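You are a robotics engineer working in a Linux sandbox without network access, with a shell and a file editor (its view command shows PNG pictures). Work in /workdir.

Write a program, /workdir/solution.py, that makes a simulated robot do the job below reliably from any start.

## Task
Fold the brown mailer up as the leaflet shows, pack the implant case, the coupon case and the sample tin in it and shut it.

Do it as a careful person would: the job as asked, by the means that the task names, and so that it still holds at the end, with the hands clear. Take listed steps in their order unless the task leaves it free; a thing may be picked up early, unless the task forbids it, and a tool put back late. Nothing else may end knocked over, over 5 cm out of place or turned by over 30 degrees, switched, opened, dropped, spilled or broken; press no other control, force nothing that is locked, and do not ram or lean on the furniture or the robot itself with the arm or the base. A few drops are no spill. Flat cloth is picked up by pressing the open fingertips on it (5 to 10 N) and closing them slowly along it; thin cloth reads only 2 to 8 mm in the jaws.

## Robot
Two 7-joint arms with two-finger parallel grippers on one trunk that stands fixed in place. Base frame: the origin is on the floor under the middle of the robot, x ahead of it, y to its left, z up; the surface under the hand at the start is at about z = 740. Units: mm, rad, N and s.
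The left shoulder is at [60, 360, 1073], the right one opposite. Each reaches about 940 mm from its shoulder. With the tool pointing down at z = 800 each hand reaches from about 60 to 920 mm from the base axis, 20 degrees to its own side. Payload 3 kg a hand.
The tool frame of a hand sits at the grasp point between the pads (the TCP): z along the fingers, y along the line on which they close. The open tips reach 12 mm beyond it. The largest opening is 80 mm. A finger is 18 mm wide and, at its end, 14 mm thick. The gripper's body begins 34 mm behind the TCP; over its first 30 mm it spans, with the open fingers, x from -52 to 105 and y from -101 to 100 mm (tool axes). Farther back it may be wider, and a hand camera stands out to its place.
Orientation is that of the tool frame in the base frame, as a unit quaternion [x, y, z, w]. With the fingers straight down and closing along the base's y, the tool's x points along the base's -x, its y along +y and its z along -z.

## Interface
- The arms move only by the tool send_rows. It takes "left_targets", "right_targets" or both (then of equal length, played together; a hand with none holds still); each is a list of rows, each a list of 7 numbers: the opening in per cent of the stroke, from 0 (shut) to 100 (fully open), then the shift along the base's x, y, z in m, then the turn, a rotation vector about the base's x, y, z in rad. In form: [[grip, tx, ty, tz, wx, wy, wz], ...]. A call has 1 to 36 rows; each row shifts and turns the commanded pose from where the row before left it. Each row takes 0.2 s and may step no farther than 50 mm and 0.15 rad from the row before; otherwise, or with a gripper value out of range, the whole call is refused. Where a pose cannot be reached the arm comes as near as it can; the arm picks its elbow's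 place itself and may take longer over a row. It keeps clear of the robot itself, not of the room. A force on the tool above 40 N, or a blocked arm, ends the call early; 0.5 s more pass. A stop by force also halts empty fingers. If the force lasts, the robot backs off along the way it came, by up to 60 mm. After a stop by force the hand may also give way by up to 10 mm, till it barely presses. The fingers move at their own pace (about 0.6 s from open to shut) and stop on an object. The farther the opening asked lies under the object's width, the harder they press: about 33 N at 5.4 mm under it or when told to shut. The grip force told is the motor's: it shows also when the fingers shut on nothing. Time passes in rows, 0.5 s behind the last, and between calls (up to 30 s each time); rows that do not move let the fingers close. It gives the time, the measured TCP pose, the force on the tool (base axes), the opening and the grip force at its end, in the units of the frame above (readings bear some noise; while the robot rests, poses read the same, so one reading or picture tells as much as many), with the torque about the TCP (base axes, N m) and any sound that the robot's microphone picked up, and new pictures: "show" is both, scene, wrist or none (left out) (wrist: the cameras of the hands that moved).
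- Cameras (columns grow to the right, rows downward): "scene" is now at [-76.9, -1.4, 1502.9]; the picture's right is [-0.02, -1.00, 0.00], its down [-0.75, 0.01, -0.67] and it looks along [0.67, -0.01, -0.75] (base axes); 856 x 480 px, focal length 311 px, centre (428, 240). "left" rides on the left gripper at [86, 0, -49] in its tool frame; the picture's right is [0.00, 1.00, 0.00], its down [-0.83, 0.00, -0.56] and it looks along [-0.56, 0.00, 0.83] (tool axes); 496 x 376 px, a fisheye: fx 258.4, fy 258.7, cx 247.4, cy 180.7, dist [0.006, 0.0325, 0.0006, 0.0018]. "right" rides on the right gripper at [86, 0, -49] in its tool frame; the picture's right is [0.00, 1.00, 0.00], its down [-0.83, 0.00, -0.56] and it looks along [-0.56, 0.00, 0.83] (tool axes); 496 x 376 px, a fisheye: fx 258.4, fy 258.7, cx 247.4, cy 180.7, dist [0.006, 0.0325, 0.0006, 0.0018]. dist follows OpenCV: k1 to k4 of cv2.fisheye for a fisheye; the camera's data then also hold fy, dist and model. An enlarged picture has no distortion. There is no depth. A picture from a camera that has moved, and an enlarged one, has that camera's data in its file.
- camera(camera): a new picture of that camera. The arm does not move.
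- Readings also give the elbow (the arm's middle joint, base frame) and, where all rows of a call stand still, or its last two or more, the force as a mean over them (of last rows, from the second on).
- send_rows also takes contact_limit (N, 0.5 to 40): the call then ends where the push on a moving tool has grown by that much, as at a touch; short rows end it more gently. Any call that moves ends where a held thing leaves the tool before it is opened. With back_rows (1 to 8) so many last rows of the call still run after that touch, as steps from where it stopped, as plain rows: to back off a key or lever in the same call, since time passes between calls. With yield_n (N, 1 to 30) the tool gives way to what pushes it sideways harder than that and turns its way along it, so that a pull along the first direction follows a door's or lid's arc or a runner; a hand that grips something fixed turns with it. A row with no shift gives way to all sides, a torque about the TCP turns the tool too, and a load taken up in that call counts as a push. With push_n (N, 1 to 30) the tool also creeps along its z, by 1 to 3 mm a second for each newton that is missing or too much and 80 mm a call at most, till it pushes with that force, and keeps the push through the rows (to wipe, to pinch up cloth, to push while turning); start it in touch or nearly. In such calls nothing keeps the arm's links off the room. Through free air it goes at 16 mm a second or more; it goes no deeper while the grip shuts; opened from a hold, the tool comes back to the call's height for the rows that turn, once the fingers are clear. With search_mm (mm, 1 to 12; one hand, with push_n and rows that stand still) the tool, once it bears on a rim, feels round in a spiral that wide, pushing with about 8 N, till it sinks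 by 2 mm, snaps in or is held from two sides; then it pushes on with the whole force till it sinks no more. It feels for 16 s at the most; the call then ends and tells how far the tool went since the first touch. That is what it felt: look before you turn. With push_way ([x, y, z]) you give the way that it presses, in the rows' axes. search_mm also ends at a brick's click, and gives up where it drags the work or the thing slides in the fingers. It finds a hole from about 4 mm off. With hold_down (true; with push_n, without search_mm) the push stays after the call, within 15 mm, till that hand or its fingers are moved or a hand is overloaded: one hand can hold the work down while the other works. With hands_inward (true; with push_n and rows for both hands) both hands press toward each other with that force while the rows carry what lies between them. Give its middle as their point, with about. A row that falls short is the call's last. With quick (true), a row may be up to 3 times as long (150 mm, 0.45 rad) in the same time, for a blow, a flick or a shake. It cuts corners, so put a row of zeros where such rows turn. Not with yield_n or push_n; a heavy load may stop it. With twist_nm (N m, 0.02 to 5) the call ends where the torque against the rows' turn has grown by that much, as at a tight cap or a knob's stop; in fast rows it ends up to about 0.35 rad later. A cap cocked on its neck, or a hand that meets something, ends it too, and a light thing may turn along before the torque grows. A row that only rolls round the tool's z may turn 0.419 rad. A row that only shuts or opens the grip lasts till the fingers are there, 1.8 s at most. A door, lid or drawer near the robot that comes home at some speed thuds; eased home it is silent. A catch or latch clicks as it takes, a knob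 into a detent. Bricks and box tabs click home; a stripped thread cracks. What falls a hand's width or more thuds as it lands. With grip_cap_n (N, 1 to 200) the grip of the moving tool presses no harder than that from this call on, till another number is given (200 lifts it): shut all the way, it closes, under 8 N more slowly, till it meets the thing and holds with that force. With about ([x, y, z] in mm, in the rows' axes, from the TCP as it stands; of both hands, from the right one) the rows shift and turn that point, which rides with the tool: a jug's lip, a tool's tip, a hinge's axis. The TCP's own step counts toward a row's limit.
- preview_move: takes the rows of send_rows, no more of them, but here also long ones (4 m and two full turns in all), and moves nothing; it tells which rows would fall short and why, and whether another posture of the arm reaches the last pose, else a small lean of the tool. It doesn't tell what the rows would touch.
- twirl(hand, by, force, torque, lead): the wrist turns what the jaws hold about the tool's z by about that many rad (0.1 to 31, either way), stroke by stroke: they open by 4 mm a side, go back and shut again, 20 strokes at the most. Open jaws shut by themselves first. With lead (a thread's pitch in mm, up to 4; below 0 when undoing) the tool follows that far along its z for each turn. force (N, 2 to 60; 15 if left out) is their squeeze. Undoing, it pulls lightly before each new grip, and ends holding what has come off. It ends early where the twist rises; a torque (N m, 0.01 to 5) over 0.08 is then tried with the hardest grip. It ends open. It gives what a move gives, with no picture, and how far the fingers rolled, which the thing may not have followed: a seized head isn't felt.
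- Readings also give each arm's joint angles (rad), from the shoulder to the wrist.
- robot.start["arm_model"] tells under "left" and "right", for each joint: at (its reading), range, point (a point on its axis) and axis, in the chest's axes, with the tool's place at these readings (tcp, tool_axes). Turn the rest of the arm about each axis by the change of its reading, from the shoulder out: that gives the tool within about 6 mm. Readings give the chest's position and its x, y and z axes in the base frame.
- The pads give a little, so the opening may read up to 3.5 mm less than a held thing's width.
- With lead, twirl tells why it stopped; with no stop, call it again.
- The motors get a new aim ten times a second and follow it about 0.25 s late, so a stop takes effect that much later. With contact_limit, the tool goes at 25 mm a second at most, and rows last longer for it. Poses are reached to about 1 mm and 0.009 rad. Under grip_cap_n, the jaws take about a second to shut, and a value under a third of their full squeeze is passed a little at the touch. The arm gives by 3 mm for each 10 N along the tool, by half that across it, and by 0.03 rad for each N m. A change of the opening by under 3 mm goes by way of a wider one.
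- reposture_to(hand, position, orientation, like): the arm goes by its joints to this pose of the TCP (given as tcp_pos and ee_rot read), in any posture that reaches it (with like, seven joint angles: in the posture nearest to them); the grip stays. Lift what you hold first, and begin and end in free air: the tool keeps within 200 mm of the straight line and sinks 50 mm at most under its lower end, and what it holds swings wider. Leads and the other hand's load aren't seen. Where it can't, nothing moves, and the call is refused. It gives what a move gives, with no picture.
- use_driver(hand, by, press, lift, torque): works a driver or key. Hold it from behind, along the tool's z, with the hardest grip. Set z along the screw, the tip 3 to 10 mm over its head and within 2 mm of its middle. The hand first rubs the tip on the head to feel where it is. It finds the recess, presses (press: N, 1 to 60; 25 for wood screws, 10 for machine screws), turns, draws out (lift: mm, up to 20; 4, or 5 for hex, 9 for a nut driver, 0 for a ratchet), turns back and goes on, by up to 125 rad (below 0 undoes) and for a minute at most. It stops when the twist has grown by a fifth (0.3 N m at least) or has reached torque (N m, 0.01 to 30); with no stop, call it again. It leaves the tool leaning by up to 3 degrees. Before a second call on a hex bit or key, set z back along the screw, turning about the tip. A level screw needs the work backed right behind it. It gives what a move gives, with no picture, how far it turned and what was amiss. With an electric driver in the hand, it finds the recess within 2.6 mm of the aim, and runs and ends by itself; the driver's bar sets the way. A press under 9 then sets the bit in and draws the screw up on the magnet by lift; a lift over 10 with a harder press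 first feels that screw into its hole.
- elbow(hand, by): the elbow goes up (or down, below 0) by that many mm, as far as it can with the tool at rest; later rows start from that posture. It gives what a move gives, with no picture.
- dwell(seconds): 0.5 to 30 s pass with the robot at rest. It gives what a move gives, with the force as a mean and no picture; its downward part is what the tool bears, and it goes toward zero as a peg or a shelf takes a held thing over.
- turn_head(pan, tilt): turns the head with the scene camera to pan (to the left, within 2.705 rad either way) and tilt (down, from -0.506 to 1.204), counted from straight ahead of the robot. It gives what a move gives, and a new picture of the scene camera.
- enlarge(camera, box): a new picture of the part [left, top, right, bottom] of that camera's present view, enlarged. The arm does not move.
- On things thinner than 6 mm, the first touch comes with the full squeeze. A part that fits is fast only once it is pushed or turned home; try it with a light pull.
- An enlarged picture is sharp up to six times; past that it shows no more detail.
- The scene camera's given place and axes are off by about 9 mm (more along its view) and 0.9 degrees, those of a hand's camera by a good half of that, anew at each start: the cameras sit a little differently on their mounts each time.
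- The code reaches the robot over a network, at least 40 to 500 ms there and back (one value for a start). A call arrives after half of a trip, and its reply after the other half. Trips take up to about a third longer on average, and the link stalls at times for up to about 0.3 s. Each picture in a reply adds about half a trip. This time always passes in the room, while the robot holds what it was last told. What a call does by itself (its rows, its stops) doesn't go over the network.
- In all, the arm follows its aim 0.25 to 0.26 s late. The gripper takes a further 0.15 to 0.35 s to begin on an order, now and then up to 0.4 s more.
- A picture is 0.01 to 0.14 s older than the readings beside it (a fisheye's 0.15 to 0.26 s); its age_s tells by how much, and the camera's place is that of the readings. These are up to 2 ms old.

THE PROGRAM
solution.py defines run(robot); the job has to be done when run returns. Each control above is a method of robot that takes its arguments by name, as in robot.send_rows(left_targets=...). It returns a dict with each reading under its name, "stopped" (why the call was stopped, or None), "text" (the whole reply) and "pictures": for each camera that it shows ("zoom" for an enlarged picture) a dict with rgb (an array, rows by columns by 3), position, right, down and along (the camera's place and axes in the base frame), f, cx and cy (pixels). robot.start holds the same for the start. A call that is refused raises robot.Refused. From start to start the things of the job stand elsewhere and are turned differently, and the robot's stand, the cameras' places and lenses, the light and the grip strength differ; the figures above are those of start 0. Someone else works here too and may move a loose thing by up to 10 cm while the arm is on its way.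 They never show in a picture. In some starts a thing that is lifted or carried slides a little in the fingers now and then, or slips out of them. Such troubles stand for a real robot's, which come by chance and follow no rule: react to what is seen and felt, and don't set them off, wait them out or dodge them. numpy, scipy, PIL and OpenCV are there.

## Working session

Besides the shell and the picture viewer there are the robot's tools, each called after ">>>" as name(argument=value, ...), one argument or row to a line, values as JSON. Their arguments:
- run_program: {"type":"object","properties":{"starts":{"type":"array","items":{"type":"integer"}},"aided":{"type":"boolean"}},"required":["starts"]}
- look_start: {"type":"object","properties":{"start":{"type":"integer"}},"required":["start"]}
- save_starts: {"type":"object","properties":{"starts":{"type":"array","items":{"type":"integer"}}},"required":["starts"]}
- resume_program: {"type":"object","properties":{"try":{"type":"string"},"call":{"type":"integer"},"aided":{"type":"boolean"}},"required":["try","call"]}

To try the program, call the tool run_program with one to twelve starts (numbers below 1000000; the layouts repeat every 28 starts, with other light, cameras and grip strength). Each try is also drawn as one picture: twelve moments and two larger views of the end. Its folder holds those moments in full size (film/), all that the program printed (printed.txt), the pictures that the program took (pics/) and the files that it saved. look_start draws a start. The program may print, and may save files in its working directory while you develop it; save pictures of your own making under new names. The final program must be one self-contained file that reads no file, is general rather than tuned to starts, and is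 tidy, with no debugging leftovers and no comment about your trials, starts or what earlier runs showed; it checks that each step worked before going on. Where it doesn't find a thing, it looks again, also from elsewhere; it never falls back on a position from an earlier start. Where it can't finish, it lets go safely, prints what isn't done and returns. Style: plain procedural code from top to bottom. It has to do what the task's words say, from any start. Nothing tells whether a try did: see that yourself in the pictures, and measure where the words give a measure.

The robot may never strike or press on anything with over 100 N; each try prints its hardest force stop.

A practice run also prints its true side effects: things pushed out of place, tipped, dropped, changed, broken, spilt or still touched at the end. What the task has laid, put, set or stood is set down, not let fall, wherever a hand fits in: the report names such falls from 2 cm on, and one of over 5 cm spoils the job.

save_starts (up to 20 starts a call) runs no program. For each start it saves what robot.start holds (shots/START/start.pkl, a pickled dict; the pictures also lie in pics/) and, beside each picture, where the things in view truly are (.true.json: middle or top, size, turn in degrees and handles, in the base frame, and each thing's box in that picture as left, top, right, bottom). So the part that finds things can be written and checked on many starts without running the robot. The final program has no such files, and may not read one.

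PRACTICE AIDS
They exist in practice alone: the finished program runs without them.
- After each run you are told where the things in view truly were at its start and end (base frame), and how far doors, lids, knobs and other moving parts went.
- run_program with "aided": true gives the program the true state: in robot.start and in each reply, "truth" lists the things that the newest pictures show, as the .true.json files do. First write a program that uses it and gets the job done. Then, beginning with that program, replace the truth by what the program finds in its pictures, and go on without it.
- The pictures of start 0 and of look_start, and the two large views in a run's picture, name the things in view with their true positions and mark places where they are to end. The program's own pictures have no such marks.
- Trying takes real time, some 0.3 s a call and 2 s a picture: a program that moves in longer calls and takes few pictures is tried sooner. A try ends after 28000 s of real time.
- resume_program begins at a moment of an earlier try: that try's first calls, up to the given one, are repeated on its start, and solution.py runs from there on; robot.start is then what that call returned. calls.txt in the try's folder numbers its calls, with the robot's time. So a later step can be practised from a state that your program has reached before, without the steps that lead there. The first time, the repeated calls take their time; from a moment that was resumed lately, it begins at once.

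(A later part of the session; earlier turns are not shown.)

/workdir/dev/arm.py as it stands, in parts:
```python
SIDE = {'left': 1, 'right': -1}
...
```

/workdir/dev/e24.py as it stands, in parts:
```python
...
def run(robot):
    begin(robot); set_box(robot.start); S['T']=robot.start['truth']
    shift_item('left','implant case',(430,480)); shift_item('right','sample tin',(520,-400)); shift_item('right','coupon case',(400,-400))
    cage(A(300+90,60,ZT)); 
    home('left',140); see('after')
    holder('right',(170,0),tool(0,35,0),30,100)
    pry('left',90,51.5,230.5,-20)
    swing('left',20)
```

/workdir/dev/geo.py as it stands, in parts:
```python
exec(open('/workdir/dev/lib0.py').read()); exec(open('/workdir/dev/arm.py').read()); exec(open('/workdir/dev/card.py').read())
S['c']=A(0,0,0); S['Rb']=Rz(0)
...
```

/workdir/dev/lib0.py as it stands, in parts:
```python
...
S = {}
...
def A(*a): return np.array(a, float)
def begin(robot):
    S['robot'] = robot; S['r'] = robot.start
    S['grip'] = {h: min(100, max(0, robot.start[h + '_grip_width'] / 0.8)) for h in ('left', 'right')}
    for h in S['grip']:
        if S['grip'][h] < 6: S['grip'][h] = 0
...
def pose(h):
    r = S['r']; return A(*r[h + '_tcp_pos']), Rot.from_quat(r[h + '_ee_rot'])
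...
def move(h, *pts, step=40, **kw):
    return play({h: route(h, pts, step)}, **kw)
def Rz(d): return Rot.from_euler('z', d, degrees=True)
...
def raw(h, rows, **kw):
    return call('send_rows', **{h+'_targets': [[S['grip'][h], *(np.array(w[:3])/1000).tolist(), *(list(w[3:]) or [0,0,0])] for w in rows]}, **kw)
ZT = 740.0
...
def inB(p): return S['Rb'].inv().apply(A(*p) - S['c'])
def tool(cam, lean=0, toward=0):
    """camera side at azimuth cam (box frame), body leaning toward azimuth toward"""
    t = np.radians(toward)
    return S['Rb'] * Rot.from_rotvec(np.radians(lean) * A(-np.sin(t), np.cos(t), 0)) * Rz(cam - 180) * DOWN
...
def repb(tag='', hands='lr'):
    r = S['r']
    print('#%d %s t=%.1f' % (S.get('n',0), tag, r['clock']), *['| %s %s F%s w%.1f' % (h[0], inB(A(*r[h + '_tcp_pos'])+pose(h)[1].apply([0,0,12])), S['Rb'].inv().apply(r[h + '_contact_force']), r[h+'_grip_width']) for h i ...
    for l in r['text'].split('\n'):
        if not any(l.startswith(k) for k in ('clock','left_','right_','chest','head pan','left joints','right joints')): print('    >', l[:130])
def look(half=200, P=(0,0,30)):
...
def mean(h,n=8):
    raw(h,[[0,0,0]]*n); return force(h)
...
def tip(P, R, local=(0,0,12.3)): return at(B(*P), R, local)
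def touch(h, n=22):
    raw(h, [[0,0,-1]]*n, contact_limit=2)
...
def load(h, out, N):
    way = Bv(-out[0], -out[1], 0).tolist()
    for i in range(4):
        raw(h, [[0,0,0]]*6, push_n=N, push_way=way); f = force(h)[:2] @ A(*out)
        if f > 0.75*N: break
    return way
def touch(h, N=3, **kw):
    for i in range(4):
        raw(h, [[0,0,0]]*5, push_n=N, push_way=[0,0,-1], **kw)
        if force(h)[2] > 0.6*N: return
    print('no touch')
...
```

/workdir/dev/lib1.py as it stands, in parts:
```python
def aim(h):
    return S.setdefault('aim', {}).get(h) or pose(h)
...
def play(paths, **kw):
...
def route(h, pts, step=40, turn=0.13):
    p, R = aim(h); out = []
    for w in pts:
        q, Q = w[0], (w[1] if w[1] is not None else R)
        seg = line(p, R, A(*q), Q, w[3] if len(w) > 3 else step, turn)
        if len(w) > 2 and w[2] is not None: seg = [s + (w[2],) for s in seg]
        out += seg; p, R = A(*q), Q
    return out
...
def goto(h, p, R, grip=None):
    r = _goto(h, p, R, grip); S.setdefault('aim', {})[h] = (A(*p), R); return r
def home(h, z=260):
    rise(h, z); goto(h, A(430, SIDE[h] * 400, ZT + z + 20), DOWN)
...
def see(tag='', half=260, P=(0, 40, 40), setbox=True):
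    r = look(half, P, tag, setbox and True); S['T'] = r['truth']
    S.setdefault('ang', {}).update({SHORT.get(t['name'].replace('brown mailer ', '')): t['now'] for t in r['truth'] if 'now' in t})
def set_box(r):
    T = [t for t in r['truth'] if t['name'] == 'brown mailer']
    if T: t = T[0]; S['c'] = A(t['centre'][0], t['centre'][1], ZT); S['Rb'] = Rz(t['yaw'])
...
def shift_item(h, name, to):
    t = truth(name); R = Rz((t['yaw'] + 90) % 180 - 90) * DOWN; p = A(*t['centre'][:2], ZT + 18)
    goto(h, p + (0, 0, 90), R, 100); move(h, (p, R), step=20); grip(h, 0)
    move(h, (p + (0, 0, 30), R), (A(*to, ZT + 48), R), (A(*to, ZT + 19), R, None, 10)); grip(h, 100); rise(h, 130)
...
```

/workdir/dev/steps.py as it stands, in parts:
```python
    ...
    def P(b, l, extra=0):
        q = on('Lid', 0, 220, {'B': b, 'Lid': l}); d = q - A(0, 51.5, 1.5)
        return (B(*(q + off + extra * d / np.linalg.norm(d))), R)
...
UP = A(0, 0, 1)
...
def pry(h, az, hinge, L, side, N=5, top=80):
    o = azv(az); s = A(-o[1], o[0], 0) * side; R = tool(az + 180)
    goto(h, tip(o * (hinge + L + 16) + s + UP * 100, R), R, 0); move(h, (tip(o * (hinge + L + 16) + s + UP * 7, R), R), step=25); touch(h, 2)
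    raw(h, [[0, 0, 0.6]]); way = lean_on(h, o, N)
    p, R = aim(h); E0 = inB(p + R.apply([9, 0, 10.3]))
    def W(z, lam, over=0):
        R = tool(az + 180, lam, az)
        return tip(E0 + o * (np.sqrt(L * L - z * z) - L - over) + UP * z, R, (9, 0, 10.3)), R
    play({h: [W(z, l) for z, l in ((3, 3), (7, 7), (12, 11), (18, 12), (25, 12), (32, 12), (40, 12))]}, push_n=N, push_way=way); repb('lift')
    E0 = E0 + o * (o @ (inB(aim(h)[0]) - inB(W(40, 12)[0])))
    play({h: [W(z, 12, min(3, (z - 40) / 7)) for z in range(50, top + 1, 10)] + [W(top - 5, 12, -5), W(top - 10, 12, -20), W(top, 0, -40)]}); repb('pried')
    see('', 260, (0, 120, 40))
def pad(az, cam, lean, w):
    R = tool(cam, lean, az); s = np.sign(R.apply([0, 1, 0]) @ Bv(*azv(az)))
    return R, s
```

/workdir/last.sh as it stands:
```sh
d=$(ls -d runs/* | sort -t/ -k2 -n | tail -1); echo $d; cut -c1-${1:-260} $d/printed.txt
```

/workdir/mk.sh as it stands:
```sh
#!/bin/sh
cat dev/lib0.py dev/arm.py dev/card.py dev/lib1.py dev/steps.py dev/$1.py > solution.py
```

>>> run_program(
  starts=[5],
  aided=true,
)

```text
start 5: the program crashed; ended at 92 s after 52 calls; force stops 4, the hardest at 40 N; side effects: lab box right inner is still touched; picture: runs/037_start5/film.png
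truly, at the start (base frame, mm): brown mailer middle [518.0, 5.0, 741.0], turned -32.0 degrees; implant case middle [438.0, 275.0, 749.0], turned -57.0 degrees; brown mailer inside top [520.0, 8.0, 743.0], turned -32.0 degrees; coupon case middle [392.0, -221.0, 748.0], turned -169.0 degrees; sample tin middle [552.0, -245.0, 749.0], turned -133.0 degrees; brown mailer lid middle [609.0, 149.0, 741.0], turned to -0.0 degrees (shut 90.0, open 0.0); brown mailer right front ear middle [568.0, -127.0, 741.0], turned to -0.0 degrees (shut 90.0, open 0.0); brown mailer tuck flap middle [652.0, 217.0, 741.0], turned to -0.0 degrees (shut 90.0, open 0.0); brown mailer right lid wing middle [699.0, 91.0, 741.0], turned to 0.0 degrees (shut 90.0, open 0.0); brown mailer back wall middle [564.0, 78.0, 741.0], turned to -0.0 degrees (shut 90.0, open 0.0); brown mailer left lid wing middle [518.0, 206.0, 741.0], turned to 0.0 degrees (shut 90.0, open 0.0); brown mailer front wall middle [472.0, -68.0, 741.0], turned to 0.0 degrees (shut 90.0, open 0.0); brown mailer right back ear middle [658.0, 16.0, 741.0], turned to 0.0 degrees (shut 90.0, open 0.0); brown mailer left back ear middle [468.0, 136.0, 741.0], turned to 0.0 degrees (shut 90.0, open 0.0); brown mailer right outer wall middle [626.0, -63.0, 741.0], turned to -0.0 degrees (shut 90.0, open 0.0); brown mailer right wall top middle [658.0, -84.0, 741.0], turned to -0.0 degrees (shut 90.0, open 0.0)
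truly, at the end (base frame, mm): brown mailer middle [484.0, 47.0, 742.0], turned -49.0 degrees; implant case middle [432.0, 479.0, 749.0], turned -57.0 degrees; brown mailer inside top [487.0, 49.0, 743.0], turned -49.0 degrees; coupon case middle [400.0, -399.0, 748.0], turned -169.0 degrees; sample tin middle [521.0, -399.0, 749.0], turned -133.0 degrees; brown mailer right wall top middle [592.0, -79.0, 741.0], turned to -0.9 degrees (shut 90.0, open 0.0); brown mailer right inner wall middle [616.0, -107.0, 741.0], turned to 1.0 degrees (shut 90.0, open 0.0); brown mailer right outer wall middle [568.0, -51.0, 741.0], turned to -0.0 degrees (shut 90.0, open 0.0); brown mailer tuck flap middle [675.0, 210.0, 742.0], turned to 0.0 degrees (shut 90.0, open 0.0); brown mailer right front ear middle [494.0, -94.0, 742.0], turned to 0.0 degrees (shut 90.0, open 0.0); brown mailer lid middle [614.0, 158.0, 742.0], turned to 0.0 degrees (shut 90.0, open 0.0); brown mailer right lid wing middle [683.0, 76.0, 742.0], turned to 0.1 degrees (shut 90.0, open 0.0); brown mailer right back ear middle [622.0, 16.0, 742.0], turned to 0.2 degrees (shut 90.0, open 0.0); brown mailer back wall middle [550.0, 103.0, 742.0], turned to -0.0 degrees (shut 90.0, open 0.0); brown mailer left lid wing middle [543.0, 239.0, 742.0], turned to 0.0 degrees (shut 90.0, open 0.0); brown mailer front wall middle [419.0, -9.0, 742.0], turned to 0.0 degrees (shut 90.0, open 0.0)
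truly, parts that move: brown mailer lid turns from 90 (shut) to 0 (open) degrees: -0 at the start, -0 to -0 on the way, 0 at the end; brown mailer right front ear turns from 90 (shut) to 0 (open) degrees: -0 at the start, -0 to 0.2 on the way, 0 at the end; brown mailer tuck flap turns from 90 (shut) to 0 (open) degrees: -0 at the start, -0 to -0 on the way, 0 at the end; brown mailer right lid wing turns from 90 (shut) to 0 (open) degrees: 0 at the start, 0 to 0.1 on the way, 0.1 at the end; brown mailer back wall turns from 90 (shut) to 0 (open) degrees: -0 at the start, -0 to -0 on the way, -0 at the end; brown mailer left lid wing turns from 90 (shut) to 0 (open) degrees: 0 at the start, -0.1 to 0 on the way, 0 at the end; brown mailer front wall turns from 90 (shut) to 0 (open) degrees: 0 at the start, 0 to 0 on the way, 0 at the end; brown mailer right back ear turns from 90 (shut) to 0 (open) degrees: 0 at the start, 0 to 0.2 on the way, 0.2 at the end
on the tool passed its limit at 40 N (the readings are from after the stop); the commanded
#30 moved t=56.2 | l [-87.1  38.3   0.7] F[-0.3  0.  -0.8] w0.0 | r [196.  212.2   0.3] F[-2.1 -4.5  5.8] w0.0
    > stops so far: 2, the hardest at 40 N
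    > stopped in row 2 (left hand): the force on the tool passed its limit at 40 N (the readings are from after the stop); the commanded
#31 TROUBLE t=57.8 | l [-130.3   54.1    1. ] F[-2.5 -0.5 -0.6] w0.4 | r [193.5  99.8   0.7] F[ 4.9 -0.4 -0.5] w0.0
    > stops so far: 3, the hardest at 40 N
    > stopped in row 6 (left hand): the force on the tool passed its limit at 40 N (the readings are from after the stop); the commanded
    after #34 ang: tR=1 iR=1 box [31. 77.  1.] yaw -56 tilt 0
#35 TROUBLE t=65.1 | l [-328.2  176.9  148.3] F[-0.4 -0.2  0.7] w0.1 | r [146.7 -70.4   0.5] F[ 0.8 -0.1  0.4] w79.7
    > stops so far: 4, the hardest at 40 N
    > stopped in row 1 (right hand): the force on the tool passed its limit at 40 N (the readings are from after the stop); the commande
#50 load t=89.7 | l [ 20.2 266.8   3.4] F[0.3 0.4 0.9] w0.1 | r [170.7   0.6   6.8] F[-2.5 -8.4 30.2] w79.3
    > stops so far: 4, the hardest at 40 N
#51 lift t=91.6 | l [ 19.9 248.6  41.2] F[-0.2  0.   0.5] w0.1 | r [170.8   0.7   6.8] F[-2.8 -7.9 28.7] w79.3
    > stops so far: 4, the hardest at 40 N
Traceback (most recent call last):
  File "solution.py", line 380, in run
    pry('left',90,51.5,230.5,-20)
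    ~~~^^^^^^^^^^^^^^^^^^^^^^^^^^
  File "solution.py", line 356, in pry
    play({h: [W(z, 12, min(3, (z - 40) / 7)) for z in range(50, top + 1, 10)] + [W(top - 5, 12, -5), W(top - 10, 12, -20), W(top, 0, -40)]}); repb('pried')
    ~~~~^^^^^^^^^^^^^^^^^^^^^^^^^^^^^^^^^^^^^^^^^^^^^^^^^^^^^^^^^^^^^^^^^^^^^^^^^^^^^^^^^^^^^^^^^^^^^^^^^^^^^^^^^^^^^^^^^^^^^^^^^^^^^^^^^^^^
  File "solution.py", line 247, in play
    r = call('send_rows', **{h + '_targets': rr[i:i + 36] for h, rr in rows.items()}, **kw)
  File "solution.py", line 13, in call
    r = getattr(S['robot'], name)(**kw)
Refused: row 7 steps farther than a row can; nothing moved
```

```bash
cd /workdir; ./last.sh 200 | head -14; cat runs/037_start5/calls.txt | sed -n 18,32p | tr '\n' ';'
```

```text
runs/037_start5
#28 down t=54.1 | l [-154.8   74.7    0.2] F[-0.7  0.3  3.2] w0.0 | r [153.5 -76.4   0.3] F[-1.  -1.7  4.5] w0.0
{'left': np.float64(-0.22012843813788618), 'right': np.float64(-0.4508196252148998)}
#29 TROUBLE t=55.2 | l [-152.7   72.9    0.5] F[-0.9 -0.4  0.1] w14.0 | r [152.2 -73.8   0.4] F[-1.3 -0.4 -0.2] w0.0
    > stops so far: 1, the hardest at 40 N
    > stopped in row 3 (left hand): the force on the tool passed its limit at 40 N (the readings are from after the stop); the commanded
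#29 caged t=55.2 | l [-152.7   72.9    0.5] F[-0.9 -0.4  0.1] w14.0 | r [152.2 -73.8   0.4] F[-1.3 -0.4 -0.2] w0.0
    > stops so far: 1, the hardest at 40 N
    > stopped in row 3 (left hand): the force on the tool passed its limit at 40 N (the readings are from after the stop); the commanded
#30 TROUBLE t=56.2 | l [-87.1  38.3   0.7] F[-0.3  0.  -0.8] w0.0 | r [196.  212.2   0.3] F[-2.1 -4.5  5.8] w0.0
    > stops so far: 2, the hardest at 40 N
    > stopped in row 2 (left hand): the force on the tool passed its limit at 40 N (the readings are from after the stop); the commanded
#30 moved t=56.2 | l [-87.1  38.3   0.7] F[-0.3  0.  -0.8] w0.0 | r [196.  212.2   0.3] F[-2.1 -4.5  5.8] w0.0
    > stops so far: 2, the hardest at 40 N
18 33.5 s send_rows;19 35.6 s send_rows;20 37.3 s send_rows;21 40.4 s reposture_to;22 42.2 s send_rows;23 46.4 s reposture_to;24 47.8 s send_rows;25 49.4 s send_rows;26 51.0 s send_rows;27 52.6 s send_rows;28 54.1 s send_rows;29 55.2 s send_rows;30 56.2 s send_rows;31 57.8 s send_rows;32 59.4 s send_rows;
```

```bash
cd /workdir
cat >> dev/steps.py <<'E'
def tipz(h): p, R = pose(h); return (p + R.apply([0, 0, 12.3]))[2] - ZT
def cage(c1, yaw1=-90):
    c0, Rb0 = S['c'].copy(), S['Rb']; yaw0 = Rb0.as_euler('xyz', degrees=True)[2]; d = 1 if yaw0 > yaw1 else -1
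    def W(h, c, z):
        s = -SIDE[h]; R = tool(0 if s > 0 else 180); return tip((s * (146.4 + c), -s * d * (66.5 + c), z), R), R
    for h in SIDE: goto(h, *W(h, 8, 100), 0)
    play({h: route(h, [W(h, 8, 8)], 25) for h in SIDE})
    z = {h: 2.0 for h in SIDE}
    def level(c):
        for i in range(3):
            play({h: route(h, [W(h, c, z[h])], 2) for h in SIDE})
            e = {h: 1.4 - tipz(h) for h in SIDE}
            if max(map(abs, e.values())) < 0.35: break
            for h in SIDE: z[h] += 0.8 * e[h]
        repb('level')
    level(8); level(1)
    n = int(max(abs(yaw1 - yaw0) / 1.5, np.linalg.norm(c1 - c0) / 4)) + 1; P = {h: [] for h in SIDE}
    for k in range(1, n + 1):
        S['c'] = c0 + (c1 - c0) * k / n; S['Rb'] = Rz(yaw0 + (yaw1 - yaw0) * k / n)
        for h in SIDE: P[h].append(W(h, 1, z[h]))
        if k % 12 == 0 or k == n:
            play(P); repb('moved'); P = {h: [] for h in SIDE}
            for h in SIDE: z[h] += 0.7 * (1.4 - tipz(h))
    play({h: route(h, [W(h, 3, z[h] + 6), W(h, 5, 100)], 25) for h in SIDE})
E
sed -i 's/W(top - 10, 12, -20), W(top, 0, -40)\]/W(top - 10, 8, -20), W(top, 3, -40)]/' dev/steps.py; ./mk.sh e24
```

```text
(no output)
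```

>>> run_program(
  starts=[5],
  aided=true,
)

```text
start 5: the program ran to its end; ended at 127 s after 73 calls; force stops 1, the hardest at 40 N; side effects: lab coupons is still touched; picture: runs/038_start5/film.png
truly, at the start (base frame, mm): brown mailer middle [518.0, 5.0, 741.0], turned -32.0 degrees; implant case middle [438.0, 275.0, 749.0], turned -57.0 degrees; brown mailer inside top [520.0, 8.0, 743.0], turned -32.0 degrees; coupon case middle [392.0, -221.0, 748.0], turned -169.0 degrees; sample tin middle [552.0, -245.0, 749.0], turned -133.0 degrees; brown mailer lid middle [609.0, 149.0, 741.0], turned to -0.0 degrees (shut 90.0, open 0.0); brown mailer right front ear middle [568.0, -127.0, 741.0], turned to -0.0 degrees (shut 90.0, open 0.0); brown mailer tuck flap middle [652.0, 217.0, 741.0], turned to -0.0 degrees (shut 90.0, open 0.0); brown mailer right lid wing middle [699.0, 91.0, 741.0], turned to 0.0 degrees (shut 90.0, open 0.0); brown mailer back wall middle [564.0, 78.0, 741.0], turned to -0.0 degrees (shut 90.0, open 0.0); brown mailer left lid wing middle [518.0, 206.0, 741.0], turned to 0.0 degrees (shut 90.0, open 0.0); brown mailer front wall middle [472.0, -68.0, 741.0], turned to 0.0 degrees (shut 90.0, open 0.0); brown mailer right back ear middle [658.0, 16.0, 741.0], turned to 0.0 degrees (shut 90.0, open 0.0); brown mailer left back ear middle [468.0, 136.0, 741.0], turned to 0.0 degrees (shut 90.0, open 0.0); brown mailer right outer wall middle [626.0, -63.0, 741.0], turned to -0.0 degrees (shut 90.0, open 0.0); brown mailer right wall top middle [658.0, -84.0, 741.0], turned to -0.0 degrees (shut 90.0, open 0.0)
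truly, at the end (base frame, mm): brown mailer middle [395.0, 60.0, 742.0], turned -89.0 degrees; implant case middle [432.0, 479.0, 749.0], turned -57.0 degrees; brown mailer inside top [399.0, 60.0, 743.0], turned -89.0 degrees; coupon case middle [386.0, -225.0, 748.0], turned -170.0 degrees; sample tin middle [522.0, -399.0, 749.0], turned -133.0 degrees; brown mailer right wall top middle [399.0, -106.0, 742.0], turned to 0.0 degrees (shut 90.0, open 0.0); brown mailer right inner wall middle [400.0, -143.0, 742.0], turned to 0.0 degrees (shut 90.0, open 0.0); brown mailer right outer wall middle [398.0, -68.0, 742.0], turned to 0.1 degrees (shut 90.0, open 0.0); brown mailer right back ear middle [482.0, -51.0, 742.0], turned to 0.2 degrees (shut 90.0, open 0.0); brown mailer right front ear middle [313.0, -55.0, 742.0], turned to 1.3 degrees (shut 90.0, open 0.0); brown mailer right lid wing middle [567.0, -43.0, 742.0], turned to 0.2 degrees (shut 90.0, open 0.0); brown mailer back wall middle [481.0, 62.0, 742.0], turned to -0.0 degrees (shut 90.0, open 0.0); brown mailer front wall middle [309.0, 58.0, 741.0], turned to -0.0 degrees (shut 90.0, open 0.0); brown mailer lid middle [565.0, 64.0, 742.0], turned to 0.0 degrees (shut 90.0, open 0.0); brown mailer left back ear middle [477.0, 175.0, 742.0], turned to 0.2 degrees (shut 90.0, open 0.0); brown mailer left outer wall middle [392.0, 188.0, 742.0], turned to -0.0 degrees (shut 90.0, open 0.0)
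truly, parts that move: brown mailer lid turns from 90 (shut) to 0 (open) degrees: -0 at the start, -0 to -0 on the way, 0 at the end; brown mailer right front ear turns from 90 (shut) to 0 (open) degrees: -0 at the start, -0 to 1.3 on the way, 1.3 at the end; brown mailer tuck flap turns from 90 (shut) to 0 (open) degrees: -0 at the start, -0 to -0 on the way, -0 at the end; brown mailer right lid wing turns from 90 (shut) to 0 (open) degrees: 0 at the start, 0 to 0.2 on the way, 0.2 at the end; brown mailer back wall turns from 90 (shut) to 0 (open) degrees: -0 at the start, -0 to -0 on the way, -0 at the end; brown mailer left lid wing turns from 90 (shut) to 0 (open) degrees: 0 at the start, 0 to 0 on the way, 0 at the end; brown mailer front wall turns from 90 (shut) to 0 (open) degrees: 0 at the start, 0 to 0 on the way, -0 at the end; brown mailer right back ear turns from 90 (shut) to 0 (open) degrees: 0 at the start, 0 to 0.2 on the way, 0.2 at the end
pped in row 7 (right hand): the held thing left the tool; the commanded pose is now the measured one
#27 level t=51.3 | l [-154.3   74.1    1.6] F[-0.2 -0.  -0.3] w0.0 | r [154.2 -74.5   1.2] F[ 1.  -0.7 -0.8] w0.0
#30 level t=54.4 | l [-148.4   67.3    1.7] F[ 0.6 -0.7 -0.1] w0.0 | r [147.5 -67.8   1.4] F[-0.6  0.4 -0.3] w0.0
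#31 moved t=57.4 | l [-148.3   68.1    1. ] F[-0.2 -0.4 -0.9] w0.0 | r [148.  -68.1   2.7] F[-0.4  0.3  0. ] w0.0
#32 moved t=60.4 | l [-148.5   67.9    1.3] F[-3.1  1.9  1.4] w0.0 | r [147.3 -68.1   2.1] F[ 4.1 -2.   0. ] w0.0
#33 moved t=63.4 | l [-147.2   67.9    2.5] F[-1.   0.2 -0.6] w0.0 | r [148.1 -68.6   0.5] F[ 2.3 -0.1  0.7] w0.0
#34 moved t=64.5 | l [-148.2   67.1    0.7] F[-1.2  0.  -0.5] w0.0 | r [148.4 -67.6   1.8] F[ 0.6 -1.2  0. ] w0.0
    after #38 ang: eRF=1 box [0. 5. 2.] yaw -89 tilt 0
#41 TROUBLE t=77.5 | l [-339.3   41.3  148. ] F[-0.9  1.1  0.2] w0.0 | r [171.5   0.9  21.4] F[ 0.9 -0.1 -0.6] w80.1
    > stops so far: 1, the hardest at 40 N
    > stopped in row 5 (right hand): the force on the tool passed its limit at 40 N (the readings are from after the stop); the commande
#53 load t=96.7 | l [ 20.3 246.9   6.2] F[ 0.2 -0.3  0.7] w0.0 | r [171.6   1.5  11.8] F[ 0.1 -0.4 28.1] w80.1
    > stops so far: 1, the hardest at 40 N
#54 lift t=98.7 | l [ 20.4 230.   43.8] F[-0.2 -0.5 -0.5] w0.0 | r [171.6   1.5  11.8] F[-0.6  0.2 28.8] w80.1
    > stops so far: 1, the hardest at 40 N
#55 pried t=100.6 | l [ 21.6 260.1  86.4] F[-0.5  0.1 -0.3] w0.0 | r [171.6   1.5  11.8] F[-1.3  0.  28.8] w80.1
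    > stops so far: 1, the hardest at 40 N
     #56 ang: eRF=1 box [0. 0. 2.] yaw -89 tilt 0
    down #61 ang: eRF=1 box [0. 0. 2.] yaw -89 tilt 0
#67 load t=117.7 | l [ 19.7 223.4  13.9] F[-0.3  0.4  0.2] w79.8 | r [171.6   1.5  11.8] F[-0.2 -0.3 29.7] w80.1
    > stops so far: 1, the hardest at 40 N
edge [ 19.7 266.2  26.4]
#68 30 t=120.0 | l [ 20.  196.1  90.9] F[ 0.   0.4 -0.1] w79.8 | r [171.6   1.5  11.8] F[ 0.5 -0.3 28.2] w80.1
    > stops so far: 1, the hardest at 40 N
     #69 ang: eRF=1 box [0. 0. 2.] yaw -89 tilt 0
#70 90 t=123.5 | l [ 19.2  11.8 182.9] F[-0.1  0.   0.7] w79.8 | r [171.6   1.5  11.8] F[-0.2 -0.2 29.9] w80.1
    > stops so far: 1, the hardest at 40 N
     #71 ang: eRF=1 box [0. 0. 2.] yaw -89 tilt 0
#72 pinch t=126.4 | l [ 19.7  50.7 183.5] F[-0.2  0.6 -0.2] w0.0 | r [171.6   1.5  11.8] F[-0.2  0.6 28.5] w80.1
    > stops so far: 1, the hardest at 40 N
     #73 ang: eRF=1 box [0. 0. 2.] yaw -89 tilt 0
```

```bash
cd /workdir; cat >> dev/steps.py <<'E'
def settle(h, z):
    for i in range(5):
        e = z - tipz(h)
        if abs(e) < 0.3: break
        n = int(abs(e) / 1.5) + 1; raw(h, [[0, 0, 0.9 * e / n]] * n)
E
python3 - <<'E'
s=open('/workdir/dev/steps.py').read()
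s=s.replace("""move(h, (tip(o * (hinge + L + 16) + s + UP * 7, R), R), step=25); touch(h, 2)
    raw(h, [[0, 0, 0.6]]); way""","""move(h, (tip(o * (hinge + L + 14) + s + UP * 6, R), R), step=25); settle(h, 0.8)
    repb('low'); way""")
s=s.replace("level(8); level(1)","level(8); level(2)").replace("P[h].append(W(h, 1, z[h]))","P[h].append(W(h, 2, z[h]))")
open('/workdir/dev/steps.py','w').write(s)
s=open('/workdir/dev/e24.py').read()
s=s.replace("""    shift_item('left','implant case',(430,480)); shift_item('right','sample tin',(520,-400)); shift_item('right','coupon case',(400,-400))
    cage(A(300+90,60,ZT)); ""","""    cage(A(345+90,70,ZT))""")
open('/workdir/dev/e24.py','w').write(s)
s=open('/workdir/dev/lib0.py').read()
s=s.replace("if not any(l.startswith(k) for k in ('clock','left_','right_','chest','head pan','left joints','right joints')): print('    >', l[:130])","if not any(l.startswith(k) for k in ('clock','left_','right_','chest','head pan','left joints','right joints','stops so far')): print('    >', l[:130])")
open('/workdir/dev/lib0.py','w').write(s)
E
./mk.sh e24
```

```text
(no output)
```

>>> run_program(
  starts=[13],
  aided=true,
)

```text
start 13: the program ran to its end; ended at 76 s after 46 calls; force stops 0; side effects: lab box right inner is still touched; picture: runs/039_start13/film.png
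truly, at the start (base frame, mm): brown mailer middle [507.0, 42.0, 741.0], turned -115.0 degrees; implant case middle [521.0, 401.0, 749.0], turned -108.0 degrees; brown mailer inside top [511.0, 40.0, 743.0], turned -115.0 degrees; coupon case middle [466.0, -266.0, 748.0], turned -75.0 degrees; sample tin middle [633.0, -331.0, 749.0], turned -96.0 degrees; brown mailer left wall top middle [577.0, 193.0, 741.0], turned to -0.0 degrees (shut 90.0, open 0.0); brown mailer left inner wall middle [592.0, 226.0, 741.0], turned to -0.0 degrees (shut 90.0, open 0.0); brown mailer left outer wall middle [561.0, 158.0, 741.0], turned to -0.0 degrees (shut 90.0, open 0.0); brown mailer left back ear middle [631.0, 109.0, 741.0], turned to 0.0 degrees (shut 90.0, open 0.0); brown mailer left front ear middle [478.0, 180.0, 741.0], turned to -0.0 degrees (shut 90.0, open 0.0); brown mailer left lid wing middle [706.0, 68.0, 741.0], turned to 0.0 degrees (shut 90.0, open 0.0); brown mailer right lid wing middle [616.0, -127.0, 741.0], turned to 0.0 degrees (shut 90.0, open 0.0); brown mailer back wall middle [585.0, 6.0, 741.0], turned to -0.0 degrees (shut 90.0, open 0.0); brown mailer front wall middle [429.0, 78.0, 741.0], turned to 0.0 degrees (shut 90.0, open 0.0); brown mailer lid middle [662.0, -30.0, 741.0], turned to -0.0 degrees (shut 90.0, open 0.0); brown mailer right back ear middle [536.0, -96.0, 741.0], turned to 0.0 degrees (shut 90.0, open 0.0)
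truly, at the end (base frame, mm): brown mailer middle [440.0, 70.0, 742.0], turned -91.0 degrees; implant case middle [521.0, 401.0, 749.0], turned -108.0 degrees; brown mailer inside top [444.0, 70.0, 743.0], turned -91.0 degrees; coupon case middle [466.0, -266.0, 748.0], turned -75.0 degrees; sample tin middle [633.0, -331.0, 749.0], turned -96.0 degrees; brown mailer right wall top middle [436.0, -96.0, 741.0], turned to -1.2 degrees (shut 90.0, open 0.0); brown mailer right inner wall middle [435.0, -133.0, 741.0], turned to 1.3 degrees (shut 90.0, open 0.0); brown mailer right outer wall middle [437.0, -58.0, 742.0], turned to -0.0 degrees (shut 90.0, open 0.0); brown mailer right front ear middle [352.0, -41.0, 742.0], turned to 0.1 degrees (shut 90.0, open 0.0); brown mailer right back ear middle [521.0, -45.0, 742.0], turned to 0.5 degrees (shut 90.0, open 0.0); brown mailer right lid wing middle [607.0, -42.0, 742.0], turned to 0.2 degrees (shut 90.0, open 0.0); brown mailer front wall middle [354.0, 72.0, 741.0], turned to 0.0 degrees (shut 90.0, open 0.0); brown mailer back wall middle [526.0, 68.0, 742.0], turned to -0.0 degrees (shut 90.0, open 0.0); brown mailer lid middle [610.0, 66.0, 742.0], turned to 0.0 degrees (shut 90.0, open 0.0); brown mailer left back ear middle [527.0, 180.0, 742.0], turned to 0.0 degrees (shut 90.0, open 0.0); brown mailer left outer wall middle [443.0, 198.0, 742.0], turned to 0.4 degrees (shut 90.0, open 0.0)
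truly, parts that move: brown mailer left wall top turns from 90 (shut) to 0 (open) degrees: -0 at the start, -0 to -0 on the way, 0 at the end; brown mailer left inner wall turns from 90 (shut) to 0 (open) degrees: -0 at the start, -0 to -0 on the way, 0 at the end; brown mailer left outer wall turns from 90 (shut) to 0 (open) degrees: -0 at the start, -0 to 0.4 on the way, 0.4 at the end; brown mailer left back ear turns from 90 (shut) to 0 (open) degrees: 0 at the start, 0 to 0 on the way, 0 at the end; brown mailer left front ear turns from 90 (shut) to 0 (open) degrees: -0 at the start, -0 to 1 on the way, 1 at the end; brown mailer left lid wing turns from 90 (shut) to 0 (open) degrees: 0 at the start, 0 to 0.1 on the way, 0 at the end; brown mailer right lid wing turns from 90 (shut) to 0 (open) degrees: 0 at the start, 0 to 0.2 on the way, 0.2 at the end; brown mailer back wall turns from 90 (shut) to 0 (open) degrees: -0 at the start, -0 to 5.4 on the way, -0 at the end
#8 level t=12.3 | l [-155.3  -75.     1.3] F[-0.7 -0.2  0.1] w0.2 | r [154.6  75.    1.8] F[-0.3 -0.3  0.6] w0.0
#9 level t=13.9 | l [-148.1  -68.6    1.4] F[-0.4  0.2 -0.9] w0.2 | r [148.1  68.6   1.6] F[0.8 0.9 0.5] w0.0
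#10 moved t=16.9 | l [-148.4  -68.1    1.7] F[-1.1 -0.7 -0.1] w0.2 | r [148.8  68.8   2.2] F[ 0.5 -0.3  0.3] w0.0
#11 moved t=19.1 | l [-148.4  -69.2    1.9] F[-0.3 -1.   0.3] w0.2 | r [148.9  68.1   1.8] F[1.6 1.1 0.5] w0.0
    after #15 ang:  box [0. 6. 2.] yaw -92 tilt 0
#26 low t=45.1 | l [ 20.2 295.6   0.9] F[ 0.3  0.4 -0.2] w0.2 | r [171.5  -0.8   7.9] F[ 0.4 -1.3 29.9] w79.7
#27 load t=46.7 | l [ 18.7 292.    2.1] F[-1.4  4.1  0.5] w0.2 | r [171.5  -0.8   7.9] F[ 1.  -2.2 29.6] w79.7
#28 lift t=48.7 | l [ 19.  287.1  39.5] F[-1.3  2.8 -0.5] w0.2 | r [171.4  -1.    7.9] F[ 0.8 -0.8 29.9] w79.7
#29 pried t=51.5 | l [ 19.9 315.4  80.9] F[0.2 0.2 0.7] w0.2 | r [171.7  -1.2   7.8] F[ 0.9 -0.6 30.2] w79.7
     #30 ang: tR=-1 iR=1 box [ 0.1 -2.   2. ] yaw -91 tilt 0
    down #35 ang: tR=-1 iR=1 box [-0.  1.  2.] yaw -91 tilt 0
#40 load t=67.2 | l [ 19.5 231.9  11.8] F[-0.8  1.8  0.8] w80.1 | r [171.6  -2.1   7.9] F[ 0.3 -0.1 30.7] w79.7
edge [ 19.7 274.4  24. ]
#41 30 t=69.6 | l [ 20.5 203.   92.3] F[0.3 0.7 0.1] w79.6 | r [171.6  -2.1   7.9] F[ 0.9 -0.6 28.6] w79.7
     #42 ang: tR=-1 iR=1 box [-0.  1.  2.] yaw -91 tilt 0
#43 90 t=73.2 | l [ 20.5  12.1 193.9] F[-0.2 -0.3  0.7] w79.6 | r [171.6  -2.1   7.8] F[ 0.  -0.6 30.5] w79.7
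     #44 ang: tR=-1 iR=1 box [-0.  1.  2.] yaw -91 tilt 0
#45 pinch t=76.1 | l [ 19.5  49.1 191.4] F[-0.8  0.1 -0.3] w0.0 | r [171.6  -2.1   7.9] F[-0.2 -0.2 30.9] w79.7
     #46 ang: tR=-1 iR=1 box [-0.  1.  2.] yaw -91 tilt 0
```

```bash
cd /workdir
cat >> dev/steps.py <<'E'
def padpose(P, az, cam, lam, d, w=80):
    R, s = pad(az, cam, lam, w); return tip(A(*P), R, (0, s * w / 2, 12.3 - d)), R
def seesaw(edge, u=-25):
    ve = inB(A(edge, S['c'][1], ZT))[1]; print('edge v', ve)
    def Wa(lean, tilt, z=0):
        R, s = pad(-90, 0, lean, 80); t = np.radians(tilt); r = ve + 111
        return tip((u, ve - r * np.cos(t), 3 + z - r * np.sin(t)), R, (0, s * 54, 12.3)), R
    goto('left', *padpose((u, 288, 120), 90, 180, 12, 0), 100); goto('right', *Wa(16, 0, 100), 100)
    play({'left': route('left', [padpose((u, 290, 12), 90, 180, 12, 0)], 20), 'right': route('right', [Wa(16, 0, 5)], 20)})
    play({'right': [Wa(16, t) for t in (-4, 0, 3, 6, 9, 12, 14)]}); repb('pressed'); see('', 260, (0, 80, 40), False)
    move('left', padpose((u, 281, 12), 90, 180, 12, 0), padpose((u, 273, 12), 90, 180, 12, 0), step=2.5); repb('in'); see('', 260, (0, 80, 40), False)
    play({'right': [Wa(l, t) for l, t in ((12, 13), (8, 10), (5, 7), (2, 3), (0, 0), (-1.5, -3))]}); repb('rocked'); see('', 260, (0, 80, 40), False)
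    touch('right', 20, hold_down=True); repb('held'); see('', 260, (0, 80, 40), True)
    p, R = aim('left'); s = pad(90, 180, 12, 80)[1]; E = inB(p + R.apply([0, s * 40, 12.3 - 20])); print('edge', E)
    H = A(0, 51.5, 1.5); r = np.hypot(*(E - H)[1:]); t0 = np.degrees(np.arctan2(*(E - H)[:0:-1]))
    def P(t):
        q = r - min(4, (t - t0) * 0.25); return H + A(u, q * np.cos(np.radians(t)), q * np.sin(np.radians(t)))
    play({'left': [padpose(P(t), 90, 180, 12, 20) for t in np.arange(t0 + 2, 30, 2.5)]}); repb('30'); see('', 260, (0, 120, 60), False)
    play({'left': [padpose(P(t), 90, 180, 12 * (65 - t) / 35, 20) for t in np.arange(30, 66, 5)]}); repb('65'); see('', 260, (0, 80, 100), False)
    move('left', padpose(P(45) + (0, 8, 0), 90, 180, 0, 20), padpose(P(30) + (0, 12, 10), 90, 180, 0, 0), padpose(P(30) + (0, 12, 80), 90, 180, 0, 0), step=15); see('free', 260, (0, 80, 100))
E
cat > dev/e25.py <<'E'
def run(robot):
    begin(robot); set_box(robot.start); S['T']=robot.start['truth']
    cage(A(345+72,50,ZT))
    home('left',140); home('right',140); see('after')
    seesaw(345)
E
./mk.sh e25; cat > dev/edge.py <<'E'
import pickle, numpy as np, cv2,sys
for k in range(14):
    s=pickle.load(open(f'shots/{k}/start.pkl','rb')); p=s['pictures']['scene']
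    out=[]
    for y in (-200,-100,100,200):
        X=np.arange(200,450,1.); d=np.c_[X,0*X+y,0*X+740]-np.array(p['position'])
        z=d@np.array(p['along']); u=p['cx']+p['f']*(d@np.array(p['right']))/z; v=p['cy']+p['f']*(d@np.array(p['down']))/z
        g=cv2.remap(p['rgb'].astype('f4').mean(2),u.astype('f4')[None],v.astype('f4')[None],cv2.INTER_LINEAR)[0]
        dg=np.convolve(g,[1,1,1,0,-1,-1,-1],'same'); dg[:4]=dg[-4:]=0
        pk=[(int(X[i]),int(dg[i])) for i in range(4,len(X)-4) if dg[i]==dg[i-4:i+5].max() and dg[i]>25]
        out.append(pk)
    print(k,out)
E
python3 dev/edge.py
```

```text
0 [[(379, 214), (394, 88), (420, 61)], [(378, 241), (394, 161)], [(379, 190), (396, 119)], [(380, 238), (396, 167)]]
1 [[(231, 205), (242, 142)], [(231, 188), (242, 170), (369, 93)], [(230, 207), (242, 157), (362, 32)], [(230, 204), (242, 183)]]
2 [[(284, 189), (297, 143), (333, 55), (408, 31)], [(284, 286), (294, 27), (367, 46)], [(285, 286), (298, 129)], [(286, 309), (298, 114), (421, 46), (431, 83), (439, 28)]]
3 [[(330, 269), (345, 98)], [(333, 212), (348, 115)], [(338, 247), (397, 60)], [(341, 148), (357, 143), (376, 41)]]
4 [[(244, 150), (256, 115)], [(244, 160), (256, 105), (429, 47)], [(244, 168), (255, 124), (333, 65), (378, 49)], [(243, 156), (255, 125), (396, 81)]]
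5 [[(284, 146), (297, 109), (428, 56)], [(283, 109), (297, 127)], [(281, 170), (294, 78)], [(281, 129), (294, 139)]]
6 [[(283, 276), (297, 153), (374, 168)], [(284, 291), (297, 138)], [(285, 264), (298, 162), (368, 62), (393, 38)], [(286, 232), (299, 173), (351, 33), (365, 30), (379, 30)]]
7 [[(338, 170), (353, 187), (388, 161)], [(339, 220), (354, 128), (427, 31), (435, 252)], [(341, 210), (355, 169)], [(341, 235), (356, 156)]]
8 [[(298, 188), (311, 134), (423, 41)], [(254, 216), (421, 42)], [(298, 277), (311, 199), (442, 125)], [(298, 218), (311, 129)]]
9 [[(221, 144), (233, 122), (408, 68)], [(222, 132), (232, 136)], [(220, 170), (232, 119), (320, 43), (363, 32)], [(221, 169), (232, 129), (369, 25)]]
10 [[(232, 216), (244, 148), (334, 150)], [(233, 292), (244, 115), (253, 59), (431, 47)], [(234, 257), (245, 150), (400, 52), (406, 100)], [(234, 217), (246, 185)]]
11 [[(334, 225), (348, 83)], [(333, 272), (348, 126), (402, 26)], [(304, 286), (378, 41)], [(328, 213), (441, 118)]]
12 [[(293, 274), (306, 105)], [(293, 229), (306, 128), (370, 219), (386, 332), (394, 225), (403, 119)], [(294, 247), (348, 27), (356, 133), (386, 26)], [(294, 292), (307, 195), (412, 36)]]
13 [[(333, 203), (348, 109)], [(334, 178), (348, 119), (389, 36)], [(333, 228), (348, 107), (413, 100)], [(333, 174), (348, 123)]]
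```

>>> run_program(
  starts=[13],
  aided=true,
)

```text
start 13: the program ran to its end; ended at 58 s after 37 calls; force stops 0; side effects: lab box is still touched; lab box front is still touched; picture: runs/040_start13/film.png
truly, at the start (base frame, mm): brown mailer middle [507.0, 42.0, 741.0], turned -115.0 degrees; implant case middle [521.0, 401.0, 749.0], turned -108.0 degrees; brown mailer inside top [511.0, 40.0, 743.0], turned -115.0 degrees; coupon case middle [466.0, -266.0, 748.0], turned -75.0 degrees; sample tin middle [633.0, -331.0, 749.0], turned -96.0 degrees; brown mailer left wall top middle [577.0, 193.0, 741.0], turned to -0.0 degrees (shut 90.0, open 0.0); brown mailer left inner wall middle [592.0, 226.0, 741.0], turned to -0.0 degrees (shut 90.0, open 0.0); brown mailer left outer wall middle [561.0, 158.0, 741.0], turned to -0.0 degrees (shut 90.0, open 0.0); brown mailer left back ear middle [631.0, 109.0, 741.0], turned to 0.0 degrees (shut 90.0, open 0.0); brown mailer left front ear middle [478.0, 180.0, 741.0], turned to -0.0 degrees (shut 90.0, open 0.0); brown mailer left lid wing middle [706.0, 68.0, 741.0], turned to 0.0 degrees (shut 90.0, open 0.0); brown mailer right lid wing middle [616.0, -127.0, 741.0], turned to 0.0 degrees (shut 90.0, open 0.0); brown mailer back wall middle [585.0, 6.0, 741.0], turned to -0.0 degrees (shut 90.0, open 0.0); brown mailer front wall middle [429.0, 78.0, 741.0], turned to 0.0 degrees (shut 90.0, open 0.0); brown mailer lid middle [662.0, -30.0, 741.0], turned to -0.0 degrees (shut 90.0, open 0.0); brown mailer right back ear middle [536.0, -96.0, 741.0], turned to 0.0 degrees (shut 90.0, open 0.0)
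truly, at the end (base frame, mm): brown mailer middle [424.0, 49.0, 741.0], turned -91.0 degrees; implant case middle [521.0, 401.0, 749.0], turned -108.0 degrees; brown mailer inside top [428.0, 49.0, 743.0], turned -91.0 degrees; coupon case middle [466.0, -266.0, 748.0], turned -75.0 degrees; sample tin middle [633.0, -331.0, 749.0], turned -96.0 degrees; brown mailer front wall middle [338.0, 51.0, 741.0], turned to -0.0 degrees (shut 90.0, open 0.0); brown mailer left front ear middle [342.0, 163.0, 742.0], turned to 1.3 degrees (shut 90.0, open 0.0); brown mailer left outer wall middle [427.0, 177.0, 742.0], turned to 0.1 degrees (shut 90.0, open 0.0); brown mailer back wall middle [508.0, 47.0, 753.0], turned to 20.0 degrees (shut 90.0, open 0.0); brown mailer tuck flap middle [663.0, 44.0, 811.0], turned to 1.3 degrees (shut 90.0, open 0.0); brown mailer right front ear middle [337.0, -62.0, 741.0], turned to 0.0 degrees (shut 90.0, open 0.0); brown mailer left wall top middle [427.0, 215.0, 742.0], turned to 0.1 degrees (shut 90.0, open 0.0); brown mailer left back ear middle [509.0, 160.0, 753.0], turned to 0.4 degrees (shut 90.0, open 0.0); brown mailer right outer wall middle [421.0, -79.0, 741.0], turned to 0.0 degrees (shut 90.0, open 0.0); brown mailer lid middle [587.0, 46.0, 782.0], turned to 0.2 degrees (shut 90.0, open 0.0); brown mailer left inner wall middle [428.0, 252.0, 742.0], turned to 0.1 degrees (shut 90.0, open 0.0)
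truly, parts that move: brown mailer left wall top turns from 90 (shut) to 0 (open) degrees: -0 at the start, -0 to 0.1 on the way, 0.1 at the end; brown mailer left inner wall turns from 90 (shut) to 0 (open) degrees: -0 at the start, -0 to 0.1 on the way, 0.1 at the end; brown mailer left outer wall turns from 90 (shut) to 0 (open) degrees: -0 at the start, -0 to 0.3 on the way, 0.1 at the end; brown mailer left back ear turns from 90 (shut) to 0 (open) degrees: 0 at the start, 0 to 0.4 on the way, 0.4 at the end; brown mailer left front ear turns from 90 (shut) to 0 (open) degrees: -0 at the start, -0 to 1.4 on the way, 1.3 at the end; brown mailer left lid wing turns from 90 (shut) to 0 (open) degrees: 0 at the start, 0 to 0.3 on the way, 0.3 at the end; brown mailer right lid wing turns from 90 (shut) to 0 (open) degrees: 0 at the start, 0 to 0 on the way, 0 at the end; brown mailer back wall turns from 90 (shut) to 0 (open) degrees: -0 at the start, -1.6 to 56.8 on the way, 20 at the end
#7 level t=11.3 | l [-155.4  -74.5    1.8] F[ 0.2  0.2 -0.3] w0.2 | r [154.6  74.8   1.8] F[-0.2 -0.3 -0.5] w0.0
#10 level t=14.6 | l [-148.7  -67.9    0.4] F[ 0.9 -0.3  0.8] w0.2 | r [148.   68.8   2.5] F[0.6 1.1 0. ] w0.0
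#11 moved t=17.6 | l [-148.1  -69.1    1.7] F[-2.1 -1.4 -1. ] w0.2 | r [149.6  68.5   0.8] F[1.8 1.2 0.4] w0.0
#12 moved t=20.4 | l [-148.5  -68.4    2.7] F[-2.8 -1.7 -0.9] w0.2 | r [148.4  69.2   1.2] F[ 3.1  2.  -1.2] w0.0
    after #18 ang: eLF=1 eRB=1 box [0. 8. 2.] yaw -92 tilt 0
edge v -79.95126616152766
#24 pressed t=43.5 | l [-25.4 251.6  19.7] F[ 0.6  0.1 -0.4] w80.0 | r [-25.7 -58.1  12.7] F[-1.7 -0.6  3.9] w79.6
     #25 ang: F=-4 eLF=1 B=-1 box [ 0. -1. 11.] yaw -92 tilt 5
#26 in t=45.9 | l [-25.3 234.1  20.9] F[ 0.  -1.  -0.5] w80.0 | r [-25.4 -58.2  12.3] F[-1.5  0.4  3.2] w79.6
     #27 ang: F=-5 eLF=1 B=-2 box [ 0. -1. 12.] yaw -91 tilt 6
#28 rocked t=47.8 | l [-25.5 234.   20.8] F[ 0.  -0.4 -0.3] w80.0 | r [-24.3 -56.9   4.7] F[ 1.2 -0.2  1.3] w79.8
     #29 ang: T=1 Lid=4 eLF=1 B=5 box [ 2.  -0.9  2. ] yaw -91 tilt 0
#30 held t=49.6 | l [-25.3 233.8  21. ] F[-0.3  0.7  0.5] w80.1 | r [-24.6 -56.2   3.1] F[ 6.5 -3.6 20.8] w79.2
     #31 ang: T=1 Lid=4 eLF=1 B=5 box [ 1. -1.  1.] yaw -91 tilt 0
edge [-21.2 278.5  31.6]
#32 30 t=52.2 | l [-25.4 201.9 101.2] F[-1.   0.7 -0.7] w80.1 | r [-26.8 -54.7   3.1] F[ 4.9 -4.1 21. ] w79.3
     #33 ang: T=4 Lid=12 eLF=1 B=20 box [0. 0. 1.] yaw -91 tilt 0
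#34 65 t=54.6 | l [-26.6 107.1 186.6] F[ 0.6  0.8 -0.4] w79.9 | r [-26.9 -54.6   3.1] F[ 6.3 -2.9 20.4] w79.3
     #35 ang: T=4 eLF=1 Lid=11 B=57 box [0. 0. 1.] yaw -91 tilt 0
    free #37 ang: eLF=1 B=20 T=1 box [0. 0. 1.] yaw -91 tilt 0
```

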